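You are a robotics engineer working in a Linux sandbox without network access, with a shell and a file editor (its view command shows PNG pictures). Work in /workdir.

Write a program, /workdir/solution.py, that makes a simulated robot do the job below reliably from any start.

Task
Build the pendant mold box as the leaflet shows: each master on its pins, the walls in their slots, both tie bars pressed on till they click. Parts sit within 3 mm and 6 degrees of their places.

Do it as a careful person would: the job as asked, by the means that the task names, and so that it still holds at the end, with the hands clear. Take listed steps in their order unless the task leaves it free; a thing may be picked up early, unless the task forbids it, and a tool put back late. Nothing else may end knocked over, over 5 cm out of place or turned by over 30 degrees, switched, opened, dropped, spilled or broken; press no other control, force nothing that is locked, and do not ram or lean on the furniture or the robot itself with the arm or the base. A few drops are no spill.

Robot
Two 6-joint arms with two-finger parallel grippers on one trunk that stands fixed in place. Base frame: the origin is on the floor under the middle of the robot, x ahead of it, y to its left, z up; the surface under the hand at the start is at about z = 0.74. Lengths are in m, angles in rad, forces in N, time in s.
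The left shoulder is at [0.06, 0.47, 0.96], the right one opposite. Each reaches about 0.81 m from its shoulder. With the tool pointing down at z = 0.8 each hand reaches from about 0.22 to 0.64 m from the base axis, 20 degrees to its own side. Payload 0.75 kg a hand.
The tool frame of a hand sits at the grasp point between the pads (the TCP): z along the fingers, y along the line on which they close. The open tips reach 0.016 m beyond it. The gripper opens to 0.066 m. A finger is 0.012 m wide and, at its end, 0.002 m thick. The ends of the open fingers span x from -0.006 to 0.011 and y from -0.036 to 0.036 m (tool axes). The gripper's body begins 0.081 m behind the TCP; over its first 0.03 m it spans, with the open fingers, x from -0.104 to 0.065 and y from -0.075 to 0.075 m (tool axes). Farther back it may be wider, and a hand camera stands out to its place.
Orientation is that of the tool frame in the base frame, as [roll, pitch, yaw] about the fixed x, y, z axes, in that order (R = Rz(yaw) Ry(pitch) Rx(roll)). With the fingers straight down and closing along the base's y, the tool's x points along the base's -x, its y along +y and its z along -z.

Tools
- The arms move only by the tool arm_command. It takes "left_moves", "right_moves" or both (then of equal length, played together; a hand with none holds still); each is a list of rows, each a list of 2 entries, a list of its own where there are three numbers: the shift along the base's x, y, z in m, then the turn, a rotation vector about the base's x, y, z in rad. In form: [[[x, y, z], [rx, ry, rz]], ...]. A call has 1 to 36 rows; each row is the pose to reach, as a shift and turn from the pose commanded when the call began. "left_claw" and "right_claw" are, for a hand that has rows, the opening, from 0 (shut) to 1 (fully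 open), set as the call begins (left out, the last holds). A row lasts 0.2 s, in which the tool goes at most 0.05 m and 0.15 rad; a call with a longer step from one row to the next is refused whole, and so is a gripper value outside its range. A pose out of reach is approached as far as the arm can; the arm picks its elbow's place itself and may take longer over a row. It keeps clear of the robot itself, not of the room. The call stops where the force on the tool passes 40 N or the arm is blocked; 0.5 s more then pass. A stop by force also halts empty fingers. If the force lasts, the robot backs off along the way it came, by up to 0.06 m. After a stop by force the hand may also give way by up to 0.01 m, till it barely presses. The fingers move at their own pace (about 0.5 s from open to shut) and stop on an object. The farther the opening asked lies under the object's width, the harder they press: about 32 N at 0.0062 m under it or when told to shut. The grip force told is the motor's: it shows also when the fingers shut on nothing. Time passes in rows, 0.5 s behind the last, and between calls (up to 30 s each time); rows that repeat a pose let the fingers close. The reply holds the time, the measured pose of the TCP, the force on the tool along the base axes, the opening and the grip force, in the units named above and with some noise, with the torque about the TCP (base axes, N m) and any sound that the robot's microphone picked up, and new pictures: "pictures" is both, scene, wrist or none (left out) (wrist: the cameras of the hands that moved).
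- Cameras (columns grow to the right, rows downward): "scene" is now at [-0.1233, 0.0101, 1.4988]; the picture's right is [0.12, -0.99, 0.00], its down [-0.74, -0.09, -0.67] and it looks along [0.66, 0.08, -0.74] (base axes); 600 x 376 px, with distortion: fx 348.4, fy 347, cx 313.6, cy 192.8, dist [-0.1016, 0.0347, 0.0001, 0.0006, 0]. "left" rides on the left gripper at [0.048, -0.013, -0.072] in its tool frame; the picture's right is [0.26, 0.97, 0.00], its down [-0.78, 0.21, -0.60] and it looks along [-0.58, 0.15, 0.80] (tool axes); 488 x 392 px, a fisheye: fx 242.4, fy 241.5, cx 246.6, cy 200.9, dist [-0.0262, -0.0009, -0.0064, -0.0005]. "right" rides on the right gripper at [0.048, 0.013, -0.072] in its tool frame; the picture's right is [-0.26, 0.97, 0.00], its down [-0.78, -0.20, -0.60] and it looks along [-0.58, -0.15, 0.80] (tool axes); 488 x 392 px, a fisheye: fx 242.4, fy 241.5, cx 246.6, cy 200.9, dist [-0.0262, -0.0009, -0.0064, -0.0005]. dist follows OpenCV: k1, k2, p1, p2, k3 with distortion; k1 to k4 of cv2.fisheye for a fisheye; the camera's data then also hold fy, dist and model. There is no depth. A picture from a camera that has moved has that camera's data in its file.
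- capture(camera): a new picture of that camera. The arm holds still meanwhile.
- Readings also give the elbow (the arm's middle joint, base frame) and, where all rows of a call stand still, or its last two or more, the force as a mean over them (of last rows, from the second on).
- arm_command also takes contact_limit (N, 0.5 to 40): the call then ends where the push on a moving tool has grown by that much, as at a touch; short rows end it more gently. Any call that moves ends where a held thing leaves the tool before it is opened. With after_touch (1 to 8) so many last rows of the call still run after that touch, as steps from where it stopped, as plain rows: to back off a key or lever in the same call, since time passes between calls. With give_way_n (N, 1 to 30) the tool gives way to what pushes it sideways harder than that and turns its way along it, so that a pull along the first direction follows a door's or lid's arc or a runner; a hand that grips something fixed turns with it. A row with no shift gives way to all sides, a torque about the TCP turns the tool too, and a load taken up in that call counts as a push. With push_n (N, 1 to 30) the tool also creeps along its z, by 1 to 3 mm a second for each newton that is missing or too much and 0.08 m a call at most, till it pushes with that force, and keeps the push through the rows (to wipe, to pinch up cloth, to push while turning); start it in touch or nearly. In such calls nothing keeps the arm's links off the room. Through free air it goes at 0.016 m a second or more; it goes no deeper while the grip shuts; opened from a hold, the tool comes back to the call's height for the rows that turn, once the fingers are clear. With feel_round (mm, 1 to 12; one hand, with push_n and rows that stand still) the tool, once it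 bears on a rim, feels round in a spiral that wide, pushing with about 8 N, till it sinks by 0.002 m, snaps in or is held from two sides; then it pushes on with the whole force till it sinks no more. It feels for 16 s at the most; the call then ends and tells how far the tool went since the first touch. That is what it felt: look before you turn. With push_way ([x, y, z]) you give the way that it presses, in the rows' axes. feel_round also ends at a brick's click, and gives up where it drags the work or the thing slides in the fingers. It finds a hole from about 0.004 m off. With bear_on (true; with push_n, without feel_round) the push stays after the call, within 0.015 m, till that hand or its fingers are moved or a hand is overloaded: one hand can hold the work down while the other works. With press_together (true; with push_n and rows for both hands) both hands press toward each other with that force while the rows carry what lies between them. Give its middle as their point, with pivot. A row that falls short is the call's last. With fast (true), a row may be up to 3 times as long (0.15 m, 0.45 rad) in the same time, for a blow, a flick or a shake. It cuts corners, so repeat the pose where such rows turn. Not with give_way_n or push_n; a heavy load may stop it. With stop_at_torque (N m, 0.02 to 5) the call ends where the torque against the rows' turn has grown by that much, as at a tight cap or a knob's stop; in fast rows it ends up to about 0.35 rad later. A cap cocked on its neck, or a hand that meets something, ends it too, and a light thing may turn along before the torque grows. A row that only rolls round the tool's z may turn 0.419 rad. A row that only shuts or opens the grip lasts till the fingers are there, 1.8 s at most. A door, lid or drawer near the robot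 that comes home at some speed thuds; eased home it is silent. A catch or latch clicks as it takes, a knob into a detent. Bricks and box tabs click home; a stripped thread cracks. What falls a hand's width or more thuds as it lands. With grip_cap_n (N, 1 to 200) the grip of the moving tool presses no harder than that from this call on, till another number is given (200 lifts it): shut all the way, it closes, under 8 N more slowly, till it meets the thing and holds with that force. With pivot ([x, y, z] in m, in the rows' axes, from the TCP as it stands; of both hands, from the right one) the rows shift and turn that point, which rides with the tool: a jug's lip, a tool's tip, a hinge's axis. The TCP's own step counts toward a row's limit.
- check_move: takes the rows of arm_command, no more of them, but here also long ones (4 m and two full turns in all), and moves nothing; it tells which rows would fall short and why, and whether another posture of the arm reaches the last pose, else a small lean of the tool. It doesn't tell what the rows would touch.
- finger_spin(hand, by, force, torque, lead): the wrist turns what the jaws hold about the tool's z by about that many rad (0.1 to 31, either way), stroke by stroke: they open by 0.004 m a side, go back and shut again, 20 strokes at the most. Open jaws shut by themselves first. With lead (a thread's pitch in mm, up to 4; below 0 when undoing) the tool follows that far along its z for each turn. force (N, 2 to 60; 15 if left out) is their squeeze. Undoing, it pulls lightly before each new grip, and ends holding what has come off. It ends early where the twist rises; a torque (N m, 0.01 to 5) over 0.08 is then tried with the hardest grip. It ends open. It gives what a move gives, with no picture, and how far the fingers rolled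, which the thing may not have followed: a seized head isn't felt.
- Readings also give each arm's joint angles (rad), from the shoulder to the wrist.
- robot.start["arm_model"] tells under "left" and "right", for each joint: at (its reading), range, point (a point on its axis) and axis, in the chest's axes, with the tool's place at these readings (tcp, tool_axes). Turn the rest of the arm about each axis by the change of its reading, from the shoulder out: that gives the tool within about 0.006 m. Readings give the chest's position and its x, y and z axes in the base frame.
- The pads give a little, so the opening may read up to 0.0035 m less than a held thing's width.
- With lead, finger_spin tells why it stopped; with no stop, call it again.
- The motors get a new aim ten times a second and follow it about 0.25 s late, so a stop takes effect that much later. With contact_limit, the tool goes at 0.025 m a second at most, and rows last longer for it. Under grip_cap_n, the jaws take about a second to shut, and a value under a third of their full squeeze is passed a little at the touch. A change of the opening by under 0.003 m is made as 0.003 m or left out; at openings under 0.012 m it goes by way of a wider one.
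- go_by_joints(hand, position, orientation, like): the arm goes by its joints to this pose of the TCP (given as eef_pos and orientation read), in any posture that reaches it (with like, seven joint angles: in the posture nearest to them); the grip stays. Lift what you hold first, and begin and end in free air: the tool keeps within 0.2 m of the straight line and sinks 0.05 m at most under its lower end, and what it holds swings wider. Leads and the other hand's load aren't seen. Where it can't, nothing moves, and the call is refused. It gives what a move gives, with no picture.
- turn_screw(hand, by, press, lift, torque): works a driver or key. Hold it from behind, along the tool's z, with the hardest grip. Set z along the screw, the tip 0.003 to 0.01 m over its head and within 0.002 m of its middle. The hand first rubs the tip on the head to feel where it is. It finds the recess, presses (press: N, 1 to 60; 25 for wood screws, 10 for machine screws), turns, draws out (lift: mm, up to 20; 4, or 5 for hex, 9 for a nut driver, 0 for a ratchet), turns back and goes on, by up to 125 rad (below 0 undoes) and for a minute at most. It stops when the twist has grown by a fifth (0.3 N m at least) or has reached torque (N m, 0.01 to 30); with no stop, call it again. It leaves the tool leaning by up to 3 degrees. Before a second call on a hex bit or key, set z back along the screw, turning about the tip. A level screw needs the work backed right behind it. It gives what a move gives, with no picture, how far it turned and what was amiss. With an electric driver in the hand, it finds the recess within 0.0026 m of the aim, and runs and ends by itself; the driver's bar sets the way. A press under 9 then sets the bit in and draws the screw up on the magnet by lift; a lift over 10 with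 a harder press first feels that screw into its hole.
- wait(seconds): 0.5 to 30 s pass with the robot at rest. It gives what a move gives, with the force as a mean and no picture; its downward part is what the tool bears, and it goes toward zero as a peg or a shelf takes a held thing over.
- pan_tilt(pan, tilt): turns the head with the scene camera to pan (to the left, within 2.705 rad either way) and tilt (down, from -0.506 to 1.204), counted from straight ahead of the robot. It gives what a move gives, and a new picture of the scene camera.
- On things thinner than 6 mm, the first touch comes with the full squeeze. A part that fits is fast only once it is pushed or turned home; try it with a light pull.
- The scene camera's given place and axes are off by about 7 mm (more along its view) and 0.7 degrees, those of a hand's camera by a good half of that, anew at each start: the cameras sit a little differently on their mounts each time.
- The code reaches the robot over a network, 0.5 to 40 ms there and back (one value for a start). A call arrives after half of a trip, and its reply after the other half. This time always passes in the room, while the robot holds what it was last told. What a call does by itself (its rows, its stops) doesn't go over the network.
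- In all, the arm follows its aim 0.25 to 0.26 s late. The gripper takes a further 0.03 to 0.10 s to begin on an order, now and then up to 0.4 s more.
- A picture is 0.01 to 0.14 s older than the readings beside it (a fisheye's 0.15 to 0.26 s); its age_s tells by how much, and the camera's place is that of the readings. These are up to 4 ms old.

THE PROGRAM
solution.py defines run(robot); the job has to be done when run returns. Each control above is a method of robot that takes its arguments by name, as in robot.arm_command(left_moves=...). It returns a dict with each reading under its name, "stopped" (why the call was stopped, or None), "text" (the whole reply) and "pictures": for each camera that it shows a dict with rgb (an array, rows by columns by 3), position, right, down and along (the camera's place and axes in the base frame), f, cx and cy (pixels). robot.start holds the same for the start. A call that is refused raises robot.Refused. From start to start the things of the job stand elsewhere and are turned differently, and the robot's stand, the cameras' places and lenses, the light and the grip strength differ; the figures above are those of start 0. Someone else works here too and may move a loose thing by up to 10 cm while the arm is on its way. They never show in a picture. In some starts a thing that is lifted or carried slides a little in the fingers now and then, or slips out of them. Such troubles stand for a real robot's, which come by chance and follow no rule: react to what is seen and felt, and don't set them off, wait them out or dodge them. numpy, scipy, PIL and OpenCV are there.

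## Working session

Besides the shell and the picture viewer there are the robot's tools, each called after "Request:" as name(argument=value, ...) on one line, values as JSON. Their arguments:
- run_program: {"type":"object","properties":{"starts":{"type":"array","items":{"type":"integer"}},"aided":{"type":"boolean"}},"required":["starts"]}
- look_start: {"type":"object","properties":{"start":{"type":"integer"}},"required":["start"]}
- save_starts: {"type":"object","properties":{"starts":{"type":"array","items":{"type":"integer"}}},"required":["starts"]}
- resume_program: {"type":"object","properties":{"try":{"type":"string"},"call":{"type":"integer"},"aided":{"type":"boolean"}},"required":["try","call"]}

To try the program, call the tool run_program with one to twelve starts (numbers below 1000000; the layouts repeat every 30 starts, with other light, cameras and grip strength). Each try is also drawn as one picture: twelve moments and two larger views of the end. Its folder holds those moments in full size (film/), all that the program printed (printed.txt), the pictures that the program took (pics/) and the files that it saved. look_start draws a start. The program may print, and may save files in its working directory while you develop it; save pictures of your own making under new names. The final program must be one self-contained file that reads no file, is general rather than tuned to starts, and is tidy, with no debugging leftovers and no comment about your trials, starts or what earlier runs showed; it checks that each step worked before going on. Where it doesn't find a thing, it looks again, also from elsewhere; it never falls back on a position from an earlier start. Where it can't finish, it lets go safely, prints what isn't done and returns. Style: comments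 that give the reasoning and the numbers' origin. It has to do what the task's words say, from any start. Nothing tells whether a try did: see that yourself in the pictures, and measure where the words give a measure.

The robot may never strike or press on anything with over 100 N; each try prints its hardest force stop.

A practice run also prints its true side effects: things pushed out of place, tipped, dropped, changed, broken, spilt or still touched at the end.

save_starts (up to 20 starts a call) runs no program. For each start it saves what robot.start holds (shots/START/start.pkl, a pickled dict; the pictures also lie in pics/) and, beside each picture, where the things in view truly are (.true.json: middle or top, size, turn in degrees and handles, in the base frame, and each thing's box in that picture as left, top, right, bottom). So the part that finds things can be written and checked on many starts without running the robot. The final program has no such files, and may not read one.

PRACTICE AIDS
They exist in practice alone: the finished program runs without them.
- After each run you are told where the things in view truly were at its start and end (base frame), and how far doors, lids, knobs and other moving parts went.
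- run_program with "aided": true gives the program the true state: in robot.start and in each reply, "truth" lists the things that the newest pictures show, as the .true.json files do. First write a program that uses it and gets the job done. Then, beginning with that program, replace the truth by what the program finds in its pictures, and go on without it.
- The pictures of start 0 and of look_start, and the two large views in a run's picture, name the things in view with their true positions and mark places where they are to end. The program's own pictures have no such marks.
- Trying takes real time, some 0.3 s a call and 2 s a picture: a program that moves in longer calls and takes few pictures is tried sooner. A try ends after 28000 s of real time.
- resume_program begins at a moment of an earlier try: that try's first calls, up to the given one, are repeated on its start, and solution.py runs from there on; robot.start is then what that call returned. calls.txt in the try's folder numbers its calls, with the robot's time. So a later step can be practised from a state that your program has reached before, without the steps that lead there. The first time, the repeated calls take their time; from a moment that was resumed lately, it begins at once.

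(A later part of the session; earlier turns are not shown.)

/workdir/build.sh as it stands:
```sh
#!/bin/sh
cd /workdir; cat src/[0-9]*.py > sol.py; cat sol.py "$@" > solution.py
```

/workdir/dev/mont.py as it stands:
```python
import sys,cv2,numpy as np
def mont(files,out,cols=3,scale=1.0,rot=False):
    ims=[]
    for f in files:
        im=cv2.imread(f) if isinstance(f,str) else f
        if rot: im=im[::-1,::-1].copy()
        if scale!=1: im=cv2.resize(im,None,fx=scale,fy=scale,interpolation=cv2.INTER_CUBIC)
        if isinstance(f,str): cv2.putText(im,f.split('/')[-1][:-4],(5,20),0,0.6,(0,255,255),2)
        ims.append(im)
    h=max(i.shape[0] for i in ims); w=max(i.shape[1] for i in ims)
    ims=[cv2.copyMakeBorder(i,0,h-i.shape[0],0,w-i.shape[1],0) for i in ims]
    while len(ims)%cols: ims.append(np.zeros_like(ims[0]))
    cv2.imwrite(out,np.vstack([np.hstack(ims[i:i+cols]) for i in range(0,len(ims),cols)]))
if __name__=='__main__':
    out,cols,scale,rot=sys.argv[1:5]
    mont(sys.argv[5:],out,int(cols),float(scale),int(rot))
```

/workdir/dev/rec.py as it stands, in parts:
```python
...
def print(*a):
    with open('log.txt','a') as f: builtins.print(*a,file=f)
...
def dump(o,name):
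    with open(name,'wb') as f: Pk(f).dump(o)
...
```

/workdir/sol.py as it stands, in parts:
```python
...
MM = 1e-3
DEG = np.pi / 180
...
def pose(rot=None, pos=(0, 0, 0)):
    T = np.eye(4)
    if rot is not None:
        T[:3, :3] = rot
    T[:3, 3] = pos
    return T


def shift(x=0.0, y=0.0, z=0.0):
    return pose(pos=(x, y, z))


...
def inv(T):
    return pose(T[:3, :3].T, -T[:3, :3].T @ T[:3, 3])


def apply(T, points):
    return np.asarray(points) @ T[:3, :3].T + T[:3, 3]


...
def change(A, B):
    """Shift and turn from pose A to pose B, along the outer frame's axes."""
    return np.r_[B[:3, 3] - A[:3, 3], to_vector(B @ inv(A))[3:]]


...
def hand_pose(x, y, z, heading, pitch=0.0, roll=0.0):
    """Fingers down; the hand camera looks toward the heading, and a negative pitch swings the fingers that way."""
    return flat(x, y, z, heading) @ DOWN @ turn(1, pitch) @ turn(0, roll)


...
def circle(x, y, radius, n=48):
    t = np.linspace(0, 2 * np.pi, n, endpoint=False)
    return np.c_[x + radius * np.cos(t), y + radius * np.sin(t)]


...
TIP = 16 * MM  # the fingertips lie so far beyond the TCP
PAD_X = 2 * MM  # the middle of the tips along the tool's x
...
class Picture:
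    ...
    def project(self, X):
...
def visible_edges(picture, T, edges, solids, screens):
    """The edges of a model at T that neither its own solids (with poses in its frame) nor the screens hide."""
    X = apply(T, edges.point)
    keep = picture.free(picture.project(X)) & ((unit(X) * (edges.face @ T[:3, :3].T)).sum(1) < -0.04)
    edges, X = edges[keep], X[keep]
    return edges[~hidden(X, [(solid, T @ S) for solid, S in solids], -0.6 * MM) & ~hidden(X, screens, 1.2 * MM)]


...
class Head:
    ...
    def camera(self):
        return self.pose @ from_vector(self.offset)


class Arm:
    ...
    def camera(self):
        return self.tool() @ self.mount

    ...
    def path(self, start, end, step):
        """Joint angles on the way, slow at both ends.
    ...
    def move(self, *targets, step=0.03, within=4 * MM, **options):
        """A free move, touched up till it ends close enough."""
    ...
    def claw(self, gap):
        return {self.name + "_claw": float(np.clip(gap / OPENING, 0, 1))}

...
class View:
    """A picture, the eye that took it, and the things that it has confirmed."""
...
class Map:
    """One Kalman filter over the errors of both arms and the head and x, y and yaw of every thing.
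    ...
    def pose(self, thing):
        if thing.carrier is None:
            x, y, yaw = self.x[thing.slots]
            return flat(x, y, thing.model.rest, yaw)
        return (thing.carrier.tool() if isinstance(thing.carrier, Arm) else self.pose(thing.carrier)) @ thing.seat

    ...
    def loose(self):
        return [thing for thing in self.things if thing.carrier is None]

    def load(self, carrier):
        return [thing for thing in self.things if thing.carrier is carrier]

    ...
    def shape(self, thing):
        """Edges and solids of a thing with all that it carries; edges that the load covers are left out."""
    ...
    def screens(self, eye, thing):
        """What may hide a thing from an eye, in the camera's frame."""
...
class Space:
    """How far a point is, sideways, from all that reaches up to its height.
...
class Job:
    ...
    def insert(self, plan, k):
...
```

Request:
run_program(starts=[16,21])

```text
start 16: the program ran to its end; ended at 271 s after 135 calls; force stops 0; side effects: none; picture: runs/015_start16/film.png
truly, at the start (base frame, m): mold box base middle [0.347, 0.072, 0.776], turned 179.0 degrees; heart master middle [0.197, 0.178, 0.746], turned 90.0 degrees; flower master middle [0.383, -0.166, 0.746], turned 161.0 degrees; teardrop master middle [0.232, -0.053, 0.746], turned -110.0 degrees; disc master middle [0.246, -0.167, 0.746], turned 56.0 degrees; long mold wall middle [0.309, 0.238, 0.77], turned -87.0 degrees; short mold wall middle [0.359, 0.241, 0.77], turned -87.0 degrees; long mold wall middle [0.409, 0.243, 0.77], turned -87.0 degrees; short mold wall middle [0.459, 0.246, 0.77], turned -87.0 degrees; tie bar middle [0.493, -0.195, 0.747], turned -149.0 degrees; tie bar middle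 [0.506, 0.09, 0.747], turned -150.0 degrees; wall rack middle [0.384, 0.242, 0.749], turned -87.0 degrees; pendant mold box leaflet middle [0.71, 0.041, 0.873], turned -85.0 degrees
truly, at the end (base frame, m): mold box base middle [0.347, 0.072, 0.776], turned 180.0 degrees; heart master middle [0.197, 0.178, 0.746], turned 90.0 degrees; flower master middle [0.314, 0.049, 0.762], turned -1.0 degrees; teardrop master middle [0.232, -0.053, 0.746], turned -110.0 degrees; disc master middle [0.246, -0.167, 0.746], turned 56.0 degrees; long mold wall middle [0.309, 0.238, 0.77], turned -87.0 degrees; short mold wall middle [0.359, 0.241, 0.77], turned -87.0 degrees; long mold wall middle [0.409, 0.243, 0.77], turned -87.0 degrees; short mold wall middle [0.459, 0.246, 0.77], turned -87.0 degrees; tie bar middle [0.493, -0.195, 0.747], turned -149.0 degrees; tie bar middle [0.506, 0.09, 0.747], turned -150.0 degrees; wall rack middle [0.384, 0.242, 0.749], turned -87.0 degrees
END calls 135 looks 41 real 268s cpu 58s

start 21: the program ran to its end; ended at 605 s after 320 calls; force stops 0; side effects: mb bar is still touched; picture: runs/015_start21/film.png
truly, at the start (base frame, m): mold box base middle [0.424, 0.131, 0.776], turned 175.0 degrees; heart master middle [0.336, -0.078, 0.746], turned 133.0 degrees; flower master middle [0.246, -0.108, 0.746], turned 27.0 degrees; teardrop master middle [0.271, 0.084, 0.746], turned -5.0 degrees; disc master middle [0.504, -0.158, 0.746], turned 130.0 degrees; long mold wall middle [0.382, 0.332, 0.77], turned -86.0 degrees; short mold wall middle [0.431, 0.336, 0.77], turned -86.0 degrees; long mold wall middle [0.481, 0.339, 0.77], turned -86.0 degrees; short mold wall middle [0.531, 0.343,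 0.77], turned -86.0 degrees; tie bar middle [0.431, -0.196, 0.747], turned -16.0 degrees; tie bar middle [0.316, -0.226, 0.747], turned -77.0 degrees; wall rack middle [0.456, 0.337, 0.749], turned -86.0 degrees; pendant mold box leaflet middle [0.753, 0.125, 0.873], turned -101.0 degrees
truly, at the end (base frame, m): mold box base middle [0.425, 0.134, 0.776], turned 174.0 degrees; heart master middle [0.456, 0.107, 0.762], turned 174.0 degrees; flower master middle [0.39, 0.113, 0.762], turned 174.0 degrees; teardrop master middle [0.46, 0.153, 0.762], turned 174.0 degrees; disc master middle [0.395, 0.161, 0.762], turned 174.0 degrees; long mold wall middle [0.431, 0.188, 0.778], turned 174.0 degrees; short mold wall middle [0.5, 0.126, 0.778], turned -96.0 degrees; long mold wall middle [0.42, 0.079, 0.778], turned 174.0 degrees; short mold wall middle [0.351, 0.142, 0.778], turned -96.0 degrees; tie bar middle [0.502, 0.126, 0.828], turned 174.0 degrees; tie bar middle [0.348, 0.142, 0.808], turned 174.0 degrees; wall rack middle [0.454, 0.337, 0.749], turned -86.0 degrees; pendant mold box leaflet middle [0.753, 0.125, 0.873], turned -101.0 degrees
^^^^^^^^^^^
  File "solution.py", line 1522, in run
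    job.recover()
    ~~~~~~~~~~~^^
  File "solution.py", line 1486, in recover
    raise RuntimeError("still holding")
RuntimeError: still holding

END calls 320 looks 83 real 553s cpu 55s
```

```bash
cd /workdir && sed -n '6,75p' runs/015_start16/log.txt | cut -c1-260
```

```text
PICK[13] right flower master merit 3.9 lean 9 slack 0.87
  L6[15] r 0.1s seen:fl,ti | 
  L7[17] r 0.1s seen:fl,ti | 
  gripped[19] [  70.7 -216.3  -14.9   -0.3    0.1  161.4] F[-0. -1.  5.] gap34.8
  L8[21] r 0.6s seen:fl,ti | held flowe n102 sh0.74 m0 d[-1.  -0.3  1.3  0.2 -0.5 -0.1]
INSERT[21] right flower master merit 3.9 lean 9 slack 0.88
  L9[26] r 0.7s seen:ba,fl,he | held flowe n102 sh0.76 m6 d[  0.1   0.1  -0.2   0.8   0.  -12.3] | base n626 sh0.95 m2 d[ 0.3  1.3  6.4 -0.1  0.2 -0.5]
  L10[30] r 0.7s seen:ba,fl,te | held flowe n112 sh0.86 m0 d[-0.1 -0.1 -0.  -0.2  0.5 -0.1] | base n515 sh0.89 m3 d[ 1.3  1.8 -0.7  0.2 -0.3 -0. ]
  L11[34] r 0.6s seen:ba,fl,te | held flowe n113 sh0.85 m0 d[ 0.   0.   0.1 -0.2 -0.2  0.1] | base n493 sh0.85 m35 d[-1.7 -3.3  1.1 -0.6  0.1  0.1]
  hover[34] [-0.8 -2.9 10.7 -0.7 -0.1 -0. ] F[ 1.  2. -0.] gap33.9
  down[35] [-0.8  0.8  5.9  0.3 -0.1  0.1] F[-3. -5.  5.] gap33.9
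   [36] the right tool went since the first touch: [-0.0003, -0.0021, -0.0072] / stopped in row 2 (right hand): it sank and bears again, or is held from two sides; the commanded pose is now the measured one | stopped=stopped in row 2 (right hand): it sank and 
  felt[36] [-0.7 -1.1 -1.6  0.9 -0.6  0.3] F[-1. -1.  3.] gap33.9
  seated[37] [-0.7 -1.  -1.2  0.9 -0.5  0.2] F[-3. -8.  0.] gap33.9
  L12[41] r 0.4s seen:ba,he,te | 
PICK[41] left heart master merit 7.3 lean 35 slack 0.67
  L13[46] l 0.2s seen:he | 
   [47] left hand out of reach, approached as far as the arm can: row 5 (row 5: the arm would meet the robot's body; short by 0.004 m and 0.0 rad) | stopped=None
TROUBLE[47] the left arm was stopped on its way
PICK[47] left heart master merit 7.3 lean 35 slack 0.57
  L14[50] l 0.0s seen:he | 
   [51] left hand out of reach, approached as far as the arm can: row 6 (row 6: the arm would meet the robot's body; short by 0.014 m and 0.0 rad) | stopped=None
TROUBLE[51] the left arm was stopped on its way
PICK[51] left heart master merit 7.3 lean 35 slack 0.56
  L15[53] l 0.0s seen:he | 
   [54] left hand out of reach, approached as far as the arm can: row 6 (row 6: the arm would meet the robot's body; short by 0.011 m and 0.0 rad) | stopped=None
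TROUBLE[54] the left arm was stopped on its way
PICK[54] left heart master merit 7.3 lean 35 slack 0.56
  L16[56] l 0.0s seen:he | 
   [57] left hand out of reach, approached as far as the arm can: row 6 (row 6: the arm would meet the robot's body; short by 0.014 m and 0.0 rad) | stopped=None
TROUBLE[57] the left arm was stopped on its way
PICK[57] left heart master merit 7.3 lean 35 slack 0.56
  L17[59] l 0.0s seen:he | 
   [60] left hand out of reach, approached as far as the arm can: row 6 (row 6: the arm would meet the robot's body; short by 0.014 m and 0.0 rad) | stopped=None
TROUBLE[60] the left arm was stopped on its way
PICK[60] left heart master merit 7.3 lean 35 slack 0.57
  L18[62] l 0.0s seen:he | 
   [63] left hand out of reach, approached as far as the arm can: row 6 (row 6: the arm would meet the robot's body; short by 0.014 m and 0.0 rad) | stopped=None
TROUBLE[63] the left arm was stopped on its way
PICK[63] left heart master merit 7.3 lean 35 slack 0.57
  L19[65] l 0.0s seen:he | 
   [66] left hand out of reach, approached as far as the arm can: row 6 (row 6: the arm would meet the robot's body; short by 0.013 m and 0.0 rad) | stopped=None
TROUBLE[66] the left arm was stopped on its way
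PICK[66] left heart master merit 7.3 lean 35 slack 0.56
  L20[68] l 0.0s seen:he | 
   [69] left hand out of reach, approached as far as the arm can: row 6 (row 6: the arm would meet the robot's body; short by 0.012 m and 0.0 rad) | stopped=None
TROUBLE[69] the left arm was stopped on its way
PICK[69] left heart master merit 7.3 lean 35 slack 0.56
  L21[71] l 0.0s seen:he | 
   [72] left hand out of reach, approached as far as the arm can: row 6 (row 6: the arm would meet the robot's body; short by 0.014 m and 0.0 rad) | stopped=None
TROUBLE[72] the left arm was stopped on its way
PICK[72] left heart master merit 7.3 lean 35 slack 0.56
  L22[74] l 0.0s seen:he | 
   [75] left hand out of reach, approached as far as the arm can: row 6 (row 6: the arm would meet the robot's body; short by 0.014 m and 0.0 rad) | stopped=None
TROUBLE[75] the left arm was stopped on its way
PICK[75] left heart master merit 7.3 lean 35 slack 0.56
  L23[78] l 0.0s seen:he | 
   [79] left hand out of reach, approached as far as the arm can: row 6 (row 6: the arm would meet the robot's body; short by 0.017 m and 0.0 rad) | stopped=None
TROUBLE[79] the left arm was stopped on its way
PICK[79] left heart master merit 7.3 lean 35 slack 0.57
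  L24[81] l 0.0s seen:he | 
   [82] left hand out of reach, approached as far as the arm can: row 6 (row 6: the arm would meet the robot's body; short by 0.015 m and 0.0 rad) | stopped=None
TROUBLE[82] the left arm was stopped on its way
PICK[82] left heart master merit 7.3 lean 35 slack 0.58
  L25[84] l 0.0s seen:he | 
   [85] left hand out of reach, approached as far as the arm can: row 6 (row 6: the arm would meet the robot's body; short by 0.014 m and 0.0 rad) | stopped=None
TROUBLE[85] the left arm was stopped on its way
PICK[85] left heart master merit 7.3 lean 35 slack 0.57
  L26[87] l 0.0s seen:he | 
   [88] left hand out of reach, approached as far as the arm can: row 6 (row 6: the arm would meet the robot's body; short by 0.014 m and 0.0 rad) | stopped=None
```

```bash
cd /workdir && grep -v "^  L[0-9]" runs/015_start21/log.txt | cut -c1-230 | head -120
```

```text
PICK[13] left flower master merit 3.5 lean 18 slack 0.65
  gripped[21] [ 124.1  230.   -15.6    0.2    0.1 -148. ] F[-1.  0.  2.] gap34.4
INSERT[23] left flower master merit 3.5 lean 18 slack 0.41
  hover[36] [ 0.7 -2.  10.7 -0.3  0.3  0.2] F[-0. -1.  0.] gap34.4
  down[37] [ 0.5 -0.5  1.9 -0.1 -0.1  0.1] F[-1. -0.  1.] gap34.4
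  seated[38] [ 0.3  0.1 -0.2  0.1 -0.1  0.1] F[-2.  3.  7.] gap34.4
PICK[42] left heart master merit 3.3 lean 18 slack 0.59
  gripped[51] [101.8 193.9 -14.6   0.    0.2 -42.1] F[ 1. -1.  0.] gap32.2
INSERT[53] left heart master merit 3.3 lean 18 slack 0.50
  hover[60] [ 0.5 -1.4 12.1 -0.3 -0.2  0.1] F[ 0. -0. -1.] gap32.2
  down[61] [ 0.1 -0.5  0.7  0.1  0.3 -0.3] F[ 0. -0.  1.] gap31.8
  seated[62] [-0.9  0.1 -1.1  0.3  0.5 -0.2] F[-2.  4.  7.] gap32.2
PICK[66] right disc master merit 9.8 lean 0 slack 0.64
  gripped[74] [-130.7  529.4 -755.3    0.2   -0.   -89.8] F[-1. -2.  2.] gap32.9
SET_DOWN[76] right disc master merit 9.8 lean 0 slack 0.56
PICK[85] left disc master merit 4.0 lean 0 slack 0.63
  gripped[94] [  22.9  163.5  -13.5   -0.1    0.5 -130. ] F[ 1. -1.  0.] gap32.6
INSERT[96] left disc master merit 4.0 lean 0 slack 0.49
  hover[109] [-1.9  1.7 11.4  0.8  0.5 -0.1] F[ 1. -0. -1.] gap32.6
  down[110] [-0.2  0.9  3.1  0.1  0.2 -0. ] F[0. 0. 3.] gap32.6
  seated[111] [-0.7  0.8 -1.5  0.1  0.4 -0. ] F[ 0.  1. 10.] gap32.6
PICK[115] left teardrop master merit 4.0 lean 0 slack 0.65
  gripped[127] [ 182.4   83.8  -16.     0.2   -0.1 -179.8] F[ 0.  0. -0.] gap27.4
INSERT[129] left teardrop master merit 4.0 lean 0 slack 0.72
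  hover[140] [-0.7  0.7 10.6  1.3  1.1  0.6] F[-2.  1. -0.] gap27.4
  down[141] [ 0.3  1.1  0.7  0.2  0.2 -0.1] F[0. 0. 0.] gap27.4
  seated[142] [ 0.4  1.4 -2.3  0.2  0.2 -0.1] F[-1.  2.  5.] gap27.4
PICK[146] left long wall merit 4.0 lean 0 slack 0.85
  gripped[155] [ -39.7 -268.1   -7.7    0.1    0.    99. ] F[ 2. -1.  1.] gap3.7
INSERT[157] left long wall merit 4.0 lean 0 slack 0.79
  hover[165] [-0.   0.9 48.   0.4  0.6 -0.1] F[ 2. -2. -0.] gap3.7
  down[166] [ 0.  -0.5 38.1  0.   0.2  0. ] F[ 1. -1. -0.] gap3.7
  seated[167] [-0.1 -0.3 -1.1  0.2  0.3  0.1] F[-1.  2.  4.] gap3.7
PICK[171] left long wall merit 3.9 lean 9 slack 0.83
  gripped[180] [  59.8 -141.8   -9.    -0.1    0.1   99.4] F[ 1. -0. -1.] gap3.7
INSERT[182] left long wall merit 3.9 lean 9 slack 0.72
  hover[189] [-0.8  0.5 49.1 -0.1  0.4  0.1] F[ 1. -0. -0.] gap3.7
  down[190] [-0.   0.  38.2 -0.1  0.1 -0. ] F[0. 0. 0.] gap3.7
  seated[191] [-0.8  0.4 -0.2  0.4  0.6 -0.1] F[ 1. -1.  4.] gap3.7
PICK[195] left short wall merit 4.0 lean 0 slack 0.45
  gripped[204] [-220.6  162.5   -8.2   -0.     0.     9.2] F[-1.  1.  1.] gap3.7
INSERT[206] left short wall merit 4.0 lean 0 slack 0.88
  hover[215] [ 0.2  0.8 48.4  0.2 -0.4 -0. ] F[ 2. -2. -1.] gap3.7
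  down[216] [-1.1  0.1 38.6  0.2  0.  -0.1] F[ 2. -2.  0.] gap3.7
  seated[217] [-0.9  0.3 -1.9  0.6 -0.4 -0.1] F[ 1. -2.  1.] gap3.7
PICK[221] left short wall merit 4.0 lean 0 slack 0.65
  gripped[228] [-203.1  -85.    -8.8    0.3   -0.2    9.1] F[ 1. -0.  1.] gap3.7
INSERT[230] left short wall merit 4.0 lean 0 slack 0.69
  hover[244] [ 0.7 -0.4 49.6 -0.2 -0.7  0.2] F[-3.  2. -0.] gap3.7
  down[245] [-0.  -0.3 34.3  0.2  0.3 -0.2] F[ 1. -0.  0.] gap3.7
  seated[246] [ 0.3  1.  -0.8  0.6  0.1 -0.2] F[-0.  0.  6.] gap3.7
PICK[250] right tie bar merit 3.1 lean 26 slack 0.63
  gripped[258] [367.3   1.7 -61.9  -0.2   0.  107.8] F[-1. -1. -0.] gap20.7
INSERT[260] right tie bar merit 3.1 lean 26 slack 0.60
  hover[269] [ 1.2 -0.1 14.7 -0.2  0.1 -0.2] F[-2. -4.  0.] gap20.7
  down[270] [-0.6 -0.1  5.8  0.1  0.1 -0. ] F[-0.  0.  2.] gap20.7
  seated[271] [-1.4  0.1  1.7  0.   0.4 -0.1] F[-1. -4. 10.] gap20.7
   [272] heard: snap | stopped=None
  pressed[272] [-7.1  0.4 -0.9  0.2  2.3 -0. ] F[-13. -23.  28.] gap20.7
PICK[277] right tie bar merit 9.5 lean 0 slack 0.41
  gripped[286] [-356.2  347.  -754.3    0.     0.1 -100.5] F[-0. -1.  0.] gap21.1
SET_DOWN[288] right tie bar merit 9.5 lean 0 slack 0.48
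PICK[299] left tie bar merit 3.8 lean 0 slack 0.65
  gripped[310] [ 155.4 -171.2  -60.6    0.     0.1   94.8] F[-1.  2.  0.] gap21.1
INSERT[312] left tie bar merit 3.8 lean 0 slack 0.55
TROUBLE[320] the base was not where it was expected
Traceback (most recent call last):
  File "solution.py", line 1520, in run
    job.step()
    ~~~~~~~~^^
  File "solution.py", line 1506, in step
    self.insert(plans[k], k)
    ~~~~~~~~~~~^^^^^^^^^^^^^
  File "solution.py", line 1611, in g
    return f(s,plan,*a,**k)
  File "solution.py", line 1443, in insert
    self.see(arm, part, world.base)
    ~~~~~~~~^^^^^^^^^^^^^^^^^^^^^^^
  File "solution.py", line 1361, in see
    raise Trouble("the %s was not where it was expected" % thing.model.name)
sol.Trouble: the base was not where it was expected

During handling of the above exception, another exception occurred:

Traceback (most recent call last):
  File "solution.py", line 1624, in run
    try: _run(Proxy(robot))
         ~~~~^^^^^^^^^^^^^^
  File "solution.py", line 1522, in run
    job.recover()
    ~~~~~~~~~~~^^
  File "solution.py", line 1486, in recover
    raise RuntimeError("still holding")
RuntimeError: still holding
```

```bash
cd /workdir && grep "^  L[0-9]" runs/015_start21/log.txt | grep -E "held" | cut -c1-200 | awk 'NR<=4 || NR>17'; python dev/mont.py v/a.png 3 .55 0 runs/015_start21/look0{11,12,41,42,70,82,83,71,57}.jpg
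```

```text
  L8[23] l 0.5s seen:fl,te,ti,ti | held flowe n84 sh0.78 m0 d[ 0.1  0.2  0.7 -0.5 -0.  -0.2]
  L9[26] l 0.5s seen:ba,fl,te | held flowe n73 sh0.68 m1 d[ 0.3 -0.2 -0.2 -1.4 -0.9 -0.2] | base n698 sh0.97 m1 d[1.2 1.3 1.4 0.3 0.1 0.3]
  L10[31] l 0.5s seen:ba,fl,te | held flowe n78 sh0.73 m0 d[ 0.  -0.1  0.2 -0.3  0.1  0.1] | base n507 sh0.89 m0 d[-0.2 -0.5  0.1  0.2  0.1  0.1]
  L11[36] l 0.5s seen:ba,fl,te | held flowe n74 sh0.69 m0 d[-0.1 -0.   0.1 -0.1  0.2 -0.1] | base n473 sh0.90 m1 d[-0.3  0.2  0.2  0.1 -0.1  0. ]
  L37[140] l 0.8s seen:ba,te | held teard n85 sh0.84 m1 d[-0.   0.9 -1.1  1.3  1.   0.5] | base n395 sh0.80 m1 d[ 0.3 -0.2  0.2  0.  -0.2 -0.1]
  L41[157] l 0.1s seen:lo,ra | held long  n69 sh1.00 m0 d[ 0.5 -0.2 -0.1 -0.6 -0.2 -0.2]
  L42[159] l 0.3s seen:ba,lo | held long  n58 sh0.82 m0 d[-0.2 -0.2  0.   0.3  0.3  0.3] | base n561 sh0.93 m1 d[-0.2  1.3  1.4  0.6 -0.1 -0.1]
  L43[162] l 0.1s seen:ba,lo | held long  n63 sh0.91 m0 d[ 0.2  0.1 -0.5  0.1 -0.3 -0.1] | base n491 sh0.89 m1 d[ 0.3  0.5 -0.1  0.1 -0.2 -0.1]
  L44[165] l 0.1s seen:ba,lo,ti | held long  n57 sh0.92 m0 d[-0.2  0.  -0.1  0.1  0.4 -0.1] | base n505 sh0.90 m1 d[-0.5 -0.2  0.2  0.1  0.  -0.1]
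  L48[182] l 0.1s seen:lo,ra | held long  n62 sh0.94 m0 d[ 0.3  0.1 -0.6  0.1  0.6 -0.1]
  L49[184] l 0.9s seen:ba,lo,ra | held long  n47 sh0.76 m1 d[ 1.1  0.6  0.2  0.1 -1.1  0.5] | base n446 sh0.84 m14 d[ 1.5 -0.4  0.1  1.   0.6 -0.2]
  L50[186] l 0.6s seen:ba,lo,ra | held long  n48 sh0.77 m0 d[ 0.2 -0.1 -0.1 -0.  -0.5 -0.1] | base n455 sh0.84 m9 d[-0.3  0.5 -0.4  0.7  0.5 -0.2]
  L51[189] l 0.5s seen:ba,lo,ra | held long  n52 sh0.82 m0 d[-0.3 -0.  -0.3 -0.   0.4 -0. ] | base n458 sh0.87 m7 d[ 0.5 -0.3 -0.7  0.5  0.4 -0.1]
  L55[206] l 0.0s seen:ra,sh | held short n68 sh0.98 m0 d[ 0.2 -0.2  0.1 -0.3 -0.  -0.2]
  L56[208] l 0.6s seen:ba,sh | held short n65 sh0.94 m0 d[ 0.2  0.1 -0.1 -0.1 -0.2 -0.3] | base n810 sh0.81 m1 d[-1.8  1.1  1.7  0.1  0.1  0.3]
  L57[210] l 0.3s seen:ba,sh | held short n66 sh0.95 m0 d[-0.  -0.  -0.1  0.1  0.1  0.1] | base n748 sh0.81 m1 d[ 0.7 -0.7 -0.2  0.1 -0.1  0. ]
  L58[215] l 0.3s seen:ba,sh | held short n62 sh0.89 m0 d[ 0.  -0.1 -0.2 -0.  -0.2  0.1] | base n738 sh0.81 m1 d[-0.3  0.6  0.7 -0.1 -0.   0. ]
  L62[230] l 0.0s seen:sh | held short n67 sh1.00 m0 d[-1.2 -0.3  0.1 -0.5  0.2 -0.2]
  L63[234] l 1.0s seen:ba,sh | held short n62 sh0.91 m1 d[-0.3  0.1  1.   0.1  1.2 -0.1] | base n861 sh0.86 m3 d[-2.   0.7  2.3  0.4  0.9  0.1]
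  L64[239] l 0.3s seen:ba,sh | held short n60 sh0.89 m0 d[-0.1  0.1  0.4 -0.   0.2 -0.1] | base n825 sh0.85 m2 d[ 0.1 -0.5 -1.3 -0.   0.3 -0. ]
  L65[244] l 0.6s seen:ba,sh | held short n60 sh0.89 m0 d[ 0.3  0.  -0.   0.  -0.7  0.1] | base n813 sh0.85 m1 d[ 0.5 -0.1  0.1 -0.   0.1  0.1]
  L69[260] r 0.5s seen:ti | held tie b n253 sh0.87 m0 d[ 0.2 -0.   1.5 -0.1 -0.3 -0.2]
  L70[262] r 1.2s seen:ba,ti | held tie b n236 sh0.86 m0 d[ 0.1  0.2 -0.1  0.5 -0.3  0. ] | base n821 sh0.83 m14 d[-0.3  2.   2.8 -1.2 -0.3 -0.1]
  L71[267] r 1.0s seen:ba,ti | held tie b n258 sh0.83 m0 d[-0.  -0.2 -0.  -0.5 -0.   0. ] | base n729 sh0.84 m8 d[ 1.2 -0.4 -0.7  0.   1.   0.3]
  L72[269] r 0.7s seen:ba,ti | held tie b n221 sh0.80 m0 d[ 0.2  0.1 -0.   0.3  0.4 -0.1] | base n688 sh0.82 m4 d[-0.3 -0.3  0.  -0.2  0.5  0.1]
  L76[288] r 0.5s seen:ti | held tie b n274 sh0.84 m0 d[-0.4  0.1 -1.2 -0.7  0.7  0.1]
  L77[292] r 1.0s seen:ba,ti | held tie b n283 sh0.85 m0 d[ 0.1 -0.1  0.2 -0.3 -0.  -0.1] | base n789 sh0.91 m3 d[-1.5 -3.4  3.8 -0.6 -0.4 -1. ]
  L81[312] l 0.1s seen:ti | held tie b n258 sh0.96 m1 d[ 2.6 -0.1  0.7 -0.6  0.8  0.3]
  L82[315] l 0.6s seen:ba,ti | held tie b n252 sh0.95 m0 d[-0.3  0.1 -0.2  0.4 -0.3 -0.2] | base n765 sh0.84 m3 d[ 0.3  2.5  2.8  0.6 -0.6  0.1]
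  L83[320] l 0.1s seen:ti | held tie b n249 sh0.93 m0 d[-0.1 -0.1 -0.1 -0.6 -0.1  0. ]
```

View /workdir/v/a.png

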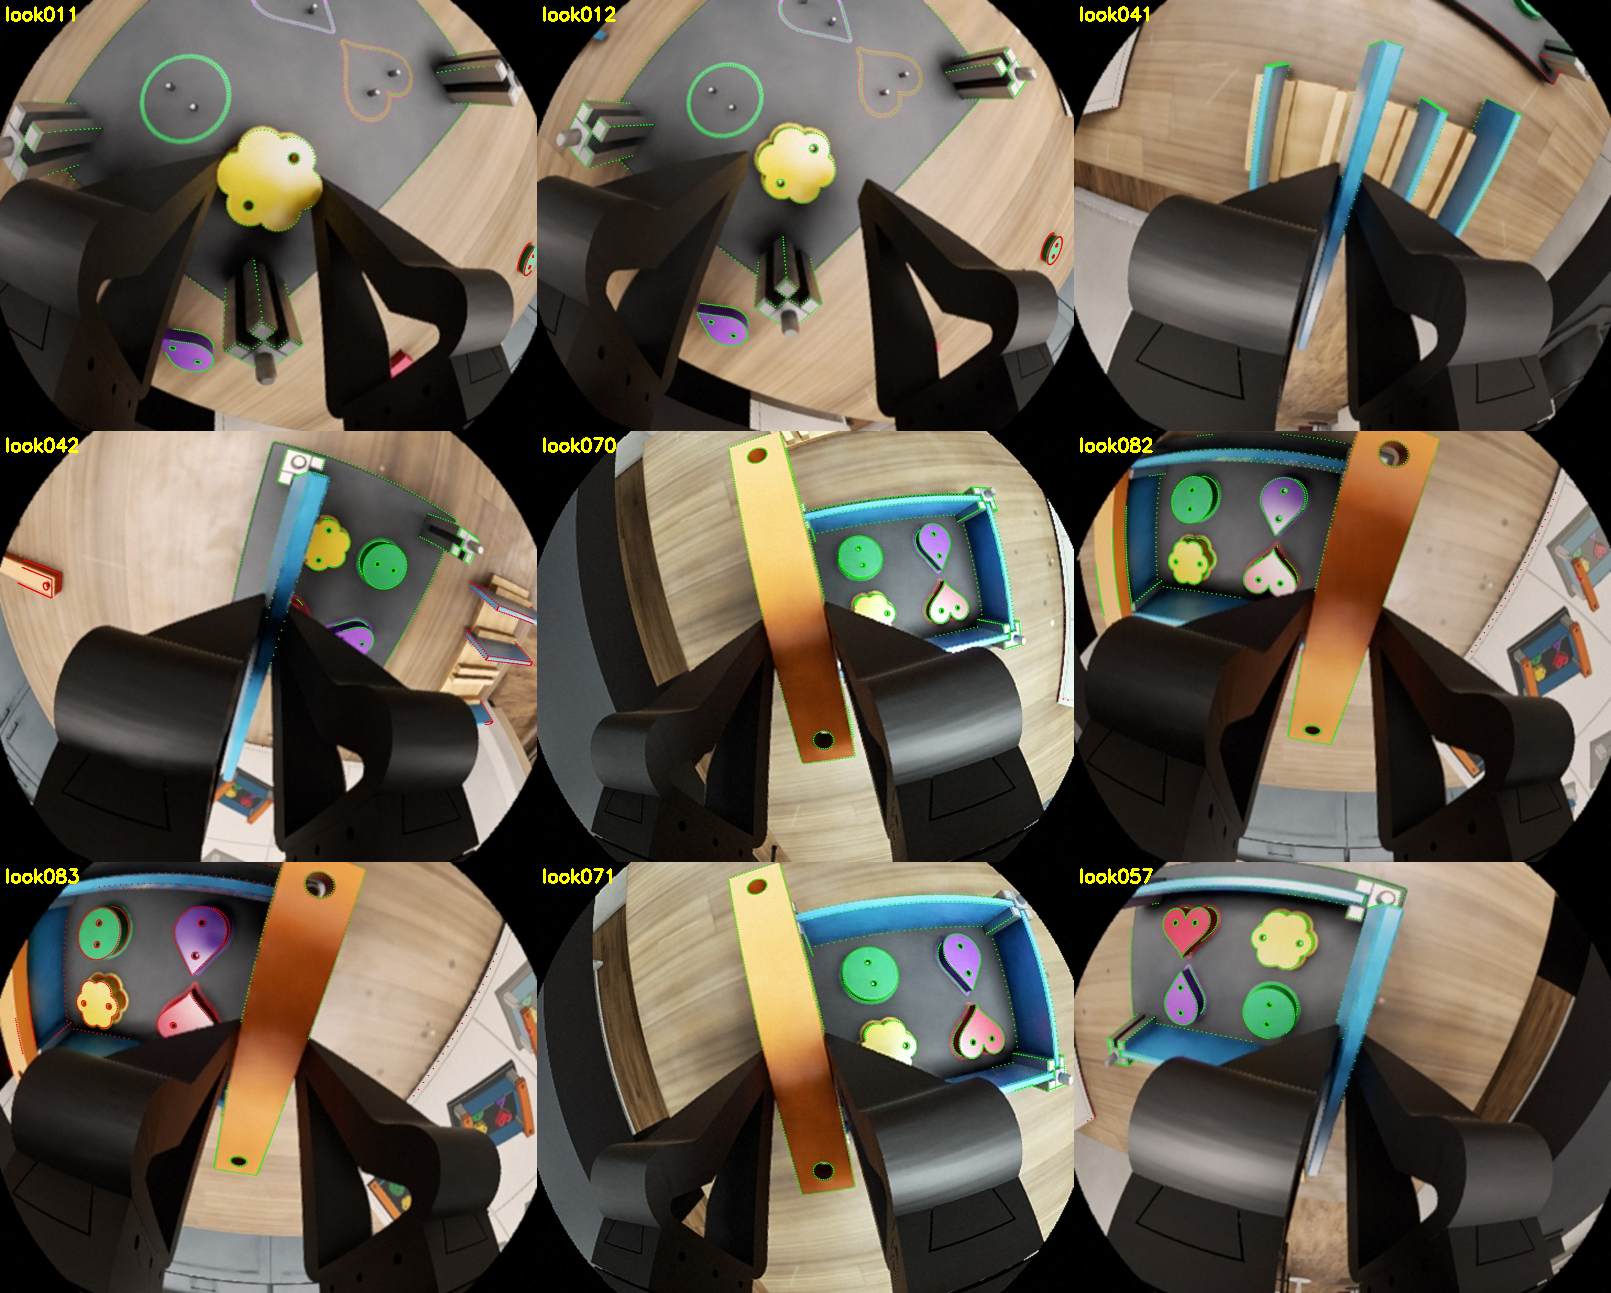

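```bash
cd /workdir
cat > dev/probe.py <<'E'
import pickle
def run(robot):
    m=Map(robot);a=m.left;out=[]
    a.move(hand_pose(.36,.15,.98,0),within=1,**a.claw(.05))
    def probe(tag,poses):
        try: t=robot.check_move(left_moves=[change(a.command,T).reshape(2,3).tolist() for T in poses])['text']
        except robot.Refused as e: t='REFUSED %s'%e
        out.append((tag,np.array(poses),t))
    for z in (.7425,.80):
        for hd in range(-180,180,30):
            for p in (-35,-18,0,18):
                probe((z,hd,p),[hand_pose(x,.15,z,hd*DEG,p*DEG)@shift(-PAD_X,0,-TIP) for x in np.arange(.36,.14,-.00625)[:36]])
    pickle.dump(out,open('probe.pkl','wb'))
E
./build.sh dev/probe.py
```

```text
(no output)
```

Request:
run_program(starts=[16])

```text
start 16: the program ran to its end; ended at 4 s after 97 calls; force stops 0; side effects: none; picture: runs/016_start16/film.png
truly, at the start (base frame, m): mold box base middle [0.347, 0.072, 0.776], turned 179.0 degrees; heart master middle [0.197, 0.178, 0.746], turned 90.0 degrees; flower master middle [0.383, -0.166, 0.746], turned 161.0 degrees; teardrop master middle [0.232, -0.053, 0.746], turned -110.0 degrees; disc master middle [0.246, -0.167, 0.746], turned 56.0 degrees; long mold wall middle [0.309, 0.238, 0.77], turned -87.0 degrees; short mold wall middle [0.359, 0.241, 0.77], turned -87.0 degrees; long mold wall middle [0.409, 0.243, 0.77], turned -87.0 degrees; short mold wall middle [0.459, 0.246, 0.77], turned -87.0 degrees; tie bar middle [0.493, -0.195, 0.747], turned -149.0 degrees; tie bar middle [0.506, 0.09, 0.747], turned -150.0 degrees; wall rack middle [0.384, 0.242, 0.749], turned -87.0 degrees; pendant mold box leaflet middle [0.71, 0.041, 0.873], turned -85.0 degrees
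truly, at the end (base frame, m): mold box base middle [0.347, 0.072, 0.776], turned 179.0 degrees; heart master middle [0.197, 0.178, 0.746], turned 90.0 degrees; flower master middle [0.383, -0.166, 0.746], turned 161.0 degrees; teardrop master middle [0.232, -0.053, 0.746], turned -110.0 degrees; disc master middle [0.246, -0.167, 0.746], turned 56.0 degrees; long mold wall middle [0.309, 0.238, 0.77], turned -87.0 degrees; short mold wall middle [0.359, 0.241, 0.77], turned -87.0 degrees; long mold wall middle [0.409, 0.243, 0.77], turned -87.0 degrees; short mold wall middle [0.459, 0.246, 0.77], turned -87.0 degrees; tie bar middle [0.493, -0.195, 0.747], turned -149.0 degrees; tie bar middle [0.506, 0.09, 0.747], turned -150.0 degrees; wall rack middle [0.384, 0.242, 0.749], turned -87.0 degrees; pendant mold box leaflet middle [0.71, 0.041, 0.873], turned -85.0 degrees
```

```bash
cd /workdir && cat > dev/t15.py <<'E'
import sys,pickle,re;sys.path.insert(0,'.')
from sol import *
out=pickle.load(open('runs/016_start16/probe.pkl','rb'))
print(out[0][2][:700]);print(out[26][2][:500])
for tag,poses,t in out:
    m=re.findall(r'rows? (\d+)',t)
    k=int(m[0]) if m else None
    if k is None: print(tag,'free',end=' | ');continue
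    T=poses[k-1];X=apply(T,Space.HAND+Space.OPENS*.05)
    d=np.hypot(np.maximum(X[:,0]-.175,0),np.maximum(X[:,2]-.833,0))
    print(tag,'x%.3f d%.0f %s'%(T[0,3],d.min()*1000,'B' if 'body' in t[:300] else 'o'),end=' | ')
E
python dev/t15.py
```

```text
left hand would fall short: row 32, 33, 34, 35, 36 (row 32: the arm would meet the robot's body; short by 0.009 m and 0.0 rad; no clear posture reaches the last pose from here)
left hand would fall short: row 22, 23, 24, 25, 26, 27, 28, 29, 30, 31, 32, 33, 34, 35, 36 (row 22: the arm would meet the robot's body; short by 0.007 m and 0.0 rad; no clear posture reaches the last pose from here)
(0.7425, -180, -35) x0.174 d0 B | (0.7425, -180, -18) x0.182 d0 B | (0.7425, -180, 0) x0.202 d0 B | (0.7425, -180, 18) x0.353 d54 o | (0.7425, -150, -35) x0.192 d0 B | (0.7425, -150, -18) x0.206 d0 B | (0.7425, -150, 0) x0.227 d0 B | (0.7425, -150, 18) x0.304 d0 B | (0.7425, -120, -35) x0.226 d6 B | (0.7425, -120, -18) x0.237 d7 B | (0.7425, -120, 0) x0.247 d7 B | (0.7425, -120, 18) x0.263 d0 B | (0.7425, -90, -35) x0.248 d0 B | (0.7425, -90, -18) x0.248 d0 B | (0.7425, -90, 0) x0.248 d7 B | (0.7425, -90, 18) x0.248 d0 B | (0.7425, -60, -35) x0.356 d66 o | (0.7425, -60, -18) x0.258 d0 B | (0.7425, -60, 0) x0.242 d6 B | (0.7425, -60, 18) x0.232 d6 B | (0.7425, -30, -35) x0.272 d0 B | (0.7425, -30, -18) x0.257 d0 B | (0.7425, -30, 0) x0.230 d0 B | (0.7425, -30, 18) x0.210 d0 B | (0.7425, 0, -35) x0.271 d0 B | (0.7425, 0, -18) x0.257 d0 B | (0.7425, 0, 0) x0.231 d0 B | (0.7425, 0, 18) x0.186 d0 B | (0.7425, 30, -35) x0.272 d0 B | (0.7425, 30, -18) x0.245 d0 B | (0.7425, 30, 0) x0.224 d0 B | (0.7425, 30, 18) x0.210 d0 B | (0.7425, 60, -35) x0.269 d0 B | (0.7425, 60, -18) x0.258 d0 B | (0.7425, 60, 0) x0.242 d6 B | (0.7425, 60, 18) x0.232 d6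 B | (0.7425, 90, -35) x0.248 d0 B | (0.7425, 90, -18) x0.248 d0 B | (0.7425, 90, 0) x0.248 d7 B | (0.7425, 90, 18) x0.248 d0 B | (0.7425, 120, -35) x0.289 d53 o | (0.7425, 120, -18) x0.274 d28 o | (0.7425, 120, 0) x0.253 d7 o | (0.7425, 120, 18) x0.263 d0 B | (0.7425, 150, -35) x0.367 d130 o | (0.7425, 150, -18) x0.363 d93 o | (0.7425, 150, 0) x0.358 d56 o | (0.7425, 150, 18) x0.354 d34 o | (0.8, -180, -35) x0.186 d0 B | (0.8, -180, -18) x0.182 d0 B | (0.8, -180, 0) x0.189 d2 B | (0.8, -180, 18) x0.353 d60 o | (0.8, -150, -35) x0.198 d0 B | (0.8, -150, -18) x0.200 d2 B | (0.8, -150, 0) x0.208 d5 B | (0.8, -150, 18) x0.217 d5 B | (0.8, -120, -35) x0.208 d0 B | (0.8, -120, -18) x0.212 d2 B | (0.8, -120, 0) x0.215 d4 B | (0.8, -120, 18) x0.225 d6 B | (0.8, -90, -35) x0.223 d0 B | (0.8, -90, -18) x0.216 d0 B | (0.8, -90, 0) x0.216 d1 B | (0.8, -90, 18) x0.216 d1 B | (0.8, -60, -35) x0.237 d0 B | (0.8, -60, -18) x0.221 d0 B | (0.8, -60, 0) x0.217 d1 B | (0.8, -60, 18) x0.213 d1 B | (0.8, -30, -35) x0.235 d0 B | (0.8, -30, -18) x0.214 d1 B | (0.8, -30, 0) x0.205 d0 B | (0.8, -30, 18) x0.203 d2 B | (0.8, 0, -35) x0.215 d0 B | (0.8, 0, -18) x0.194 d1 B | (0.8, 0, 0) x0.187 d0 B | (0.8, 0, 18) x0.186 d0 B | (0.8, 30, -35) x0.235 d0 B | (0.8, 30, -18) x0.214 d1 B | (0.8, 30, 0) x0.205 d0 B | (0.8, 30, 18) x0.203 d2 B | (0.8, 60, -35) x0.237 d0 B | (0.8, 60, -18) x0.221 d0 B | (0.8, 60, 0) x0.217 d1 B | (0.8, 60, 18) x0.213 d1 B | (0.8, 90, -35) x0.223 d0 B | (0.8, 90, -18) x0.216 d0 B | (0.8, 90, 0) x0.216 d1 B | (0.8, 90, 18) x0.216 d1 B | (0.8, 120, -35) x0.283 d75 o | (0.8, 120, -18) x0.274 d62 o | (0.8, 120, 0) x0.259 d42 o | (0.8, 120, 18) x0.238 d16 o | (0.8, 150, -35) x0.367 d161 o | (0.8, 150, -18) x0.363 d126 o | (0.8, 150, 0) x0.358 d85 o | (0.8, 150, 18) x0.354 d43 o |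 
```

```bash
cd /workdir && cat > dev/ld.py <<'E'
import sys,pickle,time;sys.path.insert(0,'/workdir');sys.path.insert(0,'/workdir/dev')
import sol
from sol import *
from mont import mont
np.set_printoptions(linewidth=200,suppress=True)
U6=np.r_[[MM]*3,[DEG]*3]
MODELS={m.name:m for m in vars(sol).values() if isinstance(m,Model)}
class Un(pickle.Unpickler):
    def persistent_load(s,k): return None if k=='robot' else MODELS[k]
def load(run,n):
    """map, view as they were right after capture"""
    m,eye,P=Un(open('/workdir/runs/%s/look%03d.pkl'%(run,n),'rb')).load()
    m.left.offset,m.right.offset,m.head.offset=m.x[:6],m.x[6:12],m.x[12:18]
    rgb=cv2.imdecode(P.rgb,1);R=P.pose
    d=dict(rgb=rgb,f=P.focal[0],fy=P.focal[1],cx=P.centre[0],cy=P.centre[1],dist=P.dist,model='fisheye' if P.fisheye else 'x',right=R[:3,0],down=R[:3,1],along=R[:3,2],position=R[:3,3])
    return m,View(d,eye)
def overlay(m,view,sc=2):
    P=view.picture;im=cv2.resize(P.rgb[...,::-1],None,fx=sc,fy=sc,interpolation=cv2.INTER_CUBIC)
    for t in [t for t in m.loose() if t.known]+([view.eye.held] if view.eye.held else []):
        e,s=m.shape(t)
        if not len(e): continue
        T=inv(view.eye.camera())@m.pose(t);e=visible_edges(P,T,e,s,m.screens(view.eye,t))
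        for u in P.project(apply(T,e.point)): cv2.circle(im,tuple(int(v) for v in np.round((u*sc+(sc-1)/2)*8)),5,(0,255,0) if t in view.seen else (0,0,255),-1,cv2.LINE_AA,3)
    return im
E
cat > dev/t16.py <<'E'
from ld import *
for run,ns in (('015_start16',range(4,13)),('015_start21',range(6,32))):
    ref={}
    for n in ns:
        m,v=load(run,n);a=v.eye;M=inv(a.reading)@v.picture.pose
        r=ref.setdefault(a.name,M)
        print(n,a.name[0],(change(a.reading,v.picture.pose@inv(r))/U6).round(1)[:3],end='; ')
    print()
E
python dev/t16.py; grep -n "" runs/015_start16/calls.txt | sed -n 26,37p; cat runs/015_start16/pics/$(ls runs/015_start16/pics | grep json | grep -v true| sed -n 12p)
```

```text
4 r [-0.  0.  0.]; 5 r [ 0.  -0.3  0. ]; 6 r [ 0.   0.  -0.3]; 7 r [ 0.   0.1 -0.1]; 8 r [ 0.2 -0.1 -0.6]; 9 r [-2.  -0.3 -0.1]; 10 r [-2.  -0.6 -0.1]; 11 r [-1.6 -0.5 -0. ]; 12 r [-1.8 -0.6 -0.1]; 
6 l [0. 0. 0.]; 7 l [0.5 0.2 0.1]; 8 l [ 0.4  0.1 -0. ]; 9 l [-1.7 -2.  -0.1]; 10 l [-1.5 -1.9 -0.3]; 11 l [-1.5 -1.7 -0.3]; 12 l [-1.6 -1.9 -0.1]; 13 l [-0.6 -2.3  0.8]; 14 l [-0.5 -2.2  0.6]; 15 l [-0.3 -2.3  0.9]; 16 l [ 0.3 -1.9  0.3]; 17 l [ 0.2 -1.8  0.6]; 18 l [ 0.8 -2.1  0.9]; 19 l [ 0.4 -2.   0.7]; 20 r [ 0. -0.  0.]; 21 r [-0.2  0.1 -0.2]; 22 r [ 0.3 -0.2 -0. ]; 23 r [ 0.6 -1.3 -0.1]; 24 r [ 0.7 -1.1  0. ]; 25 l [-1.4 -1.1  0.1]; 26 l [-1.6 -0.7  0.2]; 27 l [-1.8 -1.   0.5]; 28 l [ 0.5 -2.1  0.3]; 29 l [ 0.5 -2.3  0.7]; 30 l [ 0.6 -2.2  0.1]; 31 l [ 0.6 -2.5  0.2]; 
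26:26 68.3 s capture
27:27 71.7 s arm_command
28:28 73.0 s arm_command
29:29 74.3 s arm_command
30:30 74.3 s capture
31:31 76.4 s arm_command
32:32 77.7 s arm_command
33:33 79.1 s arm_command
34:34 79.1 s capture
35:35 81.6 s arm_command
36:36 86.1 s arm_command
37:37 87.2 s arm_command
{"position": [0.3505, -0.1585, 0.9436], "right": [0.1286, 0.991, -0.0374], "down": [0.8821, -0.0971, 0.4608], "along": [0.4531, -0.0922, -0.8866], "f": 242.4, "cx": 246.6, "cy": 200.9, "fy": 241.5, "dist": [-0.0262, -0.0009, -0.0064, -0.0005], "model": "fisheye", "age_s": 0.233}
```

```bash
cd /workdir && python dev/mont.py v/a.png 2 .8 0 runs/015_start16/look0{08,09,10,11}.jpg; cat > dev/t16.py <<'E'
from ld import *
for n in (9,10,11,12):
    m,v=load('015_start16',n);a=v.eye;print(n,a.q.round(4),a.reading[:3,3],(a.offset*1000).round(1),(a.sag*1000).round(1),(a.band*1000).round(1))
E
python dev/t16.py
```

```text
9 [ 1.1429  0.796   0.9846 -0.0737  1.247  -2.4354] [0.3103 0.0452 0.8663] [  6.7  -7.8   0.1 -18.3   9.9 -49.5] [ -0.   -2.   -4.  -11.6   3.8   7.6] [ 5.3 12.4  5.4  2.1  3.7  5.5]
10 [ 1.1376  0.8829  1.077  -0.0611  1.0603 -2.6379] [0.3097 0.0445 0.7921] [  4.7   1.9   2.5 -14.7  -0.4 -59.3] [ -0.4  -2.7  -4.1 -12.9   3.    7. ] [ 5.3 12.7  4.7  2.1  4.   5.4]
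11 [ 1.1388  0.883   1.0993 -0.0705  1.0283 -2.6339] [0.3101 0.0436 0.7862] [  4.8   5.7  -5.8 -17.8  -1.8 -59.6] [ -0.6  -2.8  -3.9 -12.4   1.6   7.8] [ 5.1 12.9  4.5  2.1  3.5  5.5]
12 [ 1.137   0.8249  1.0762 -0.0508  1.044  -2.6395] [0.3134 0.0562 0.8263] [  5.1  -0.5   7.5 -17.9   3.8 -58.3] [ 1.4  3.3  6.  10.6 -3.2  3.4] [ 5.1 12.4  4.2  2.   3.6  5.5]
```

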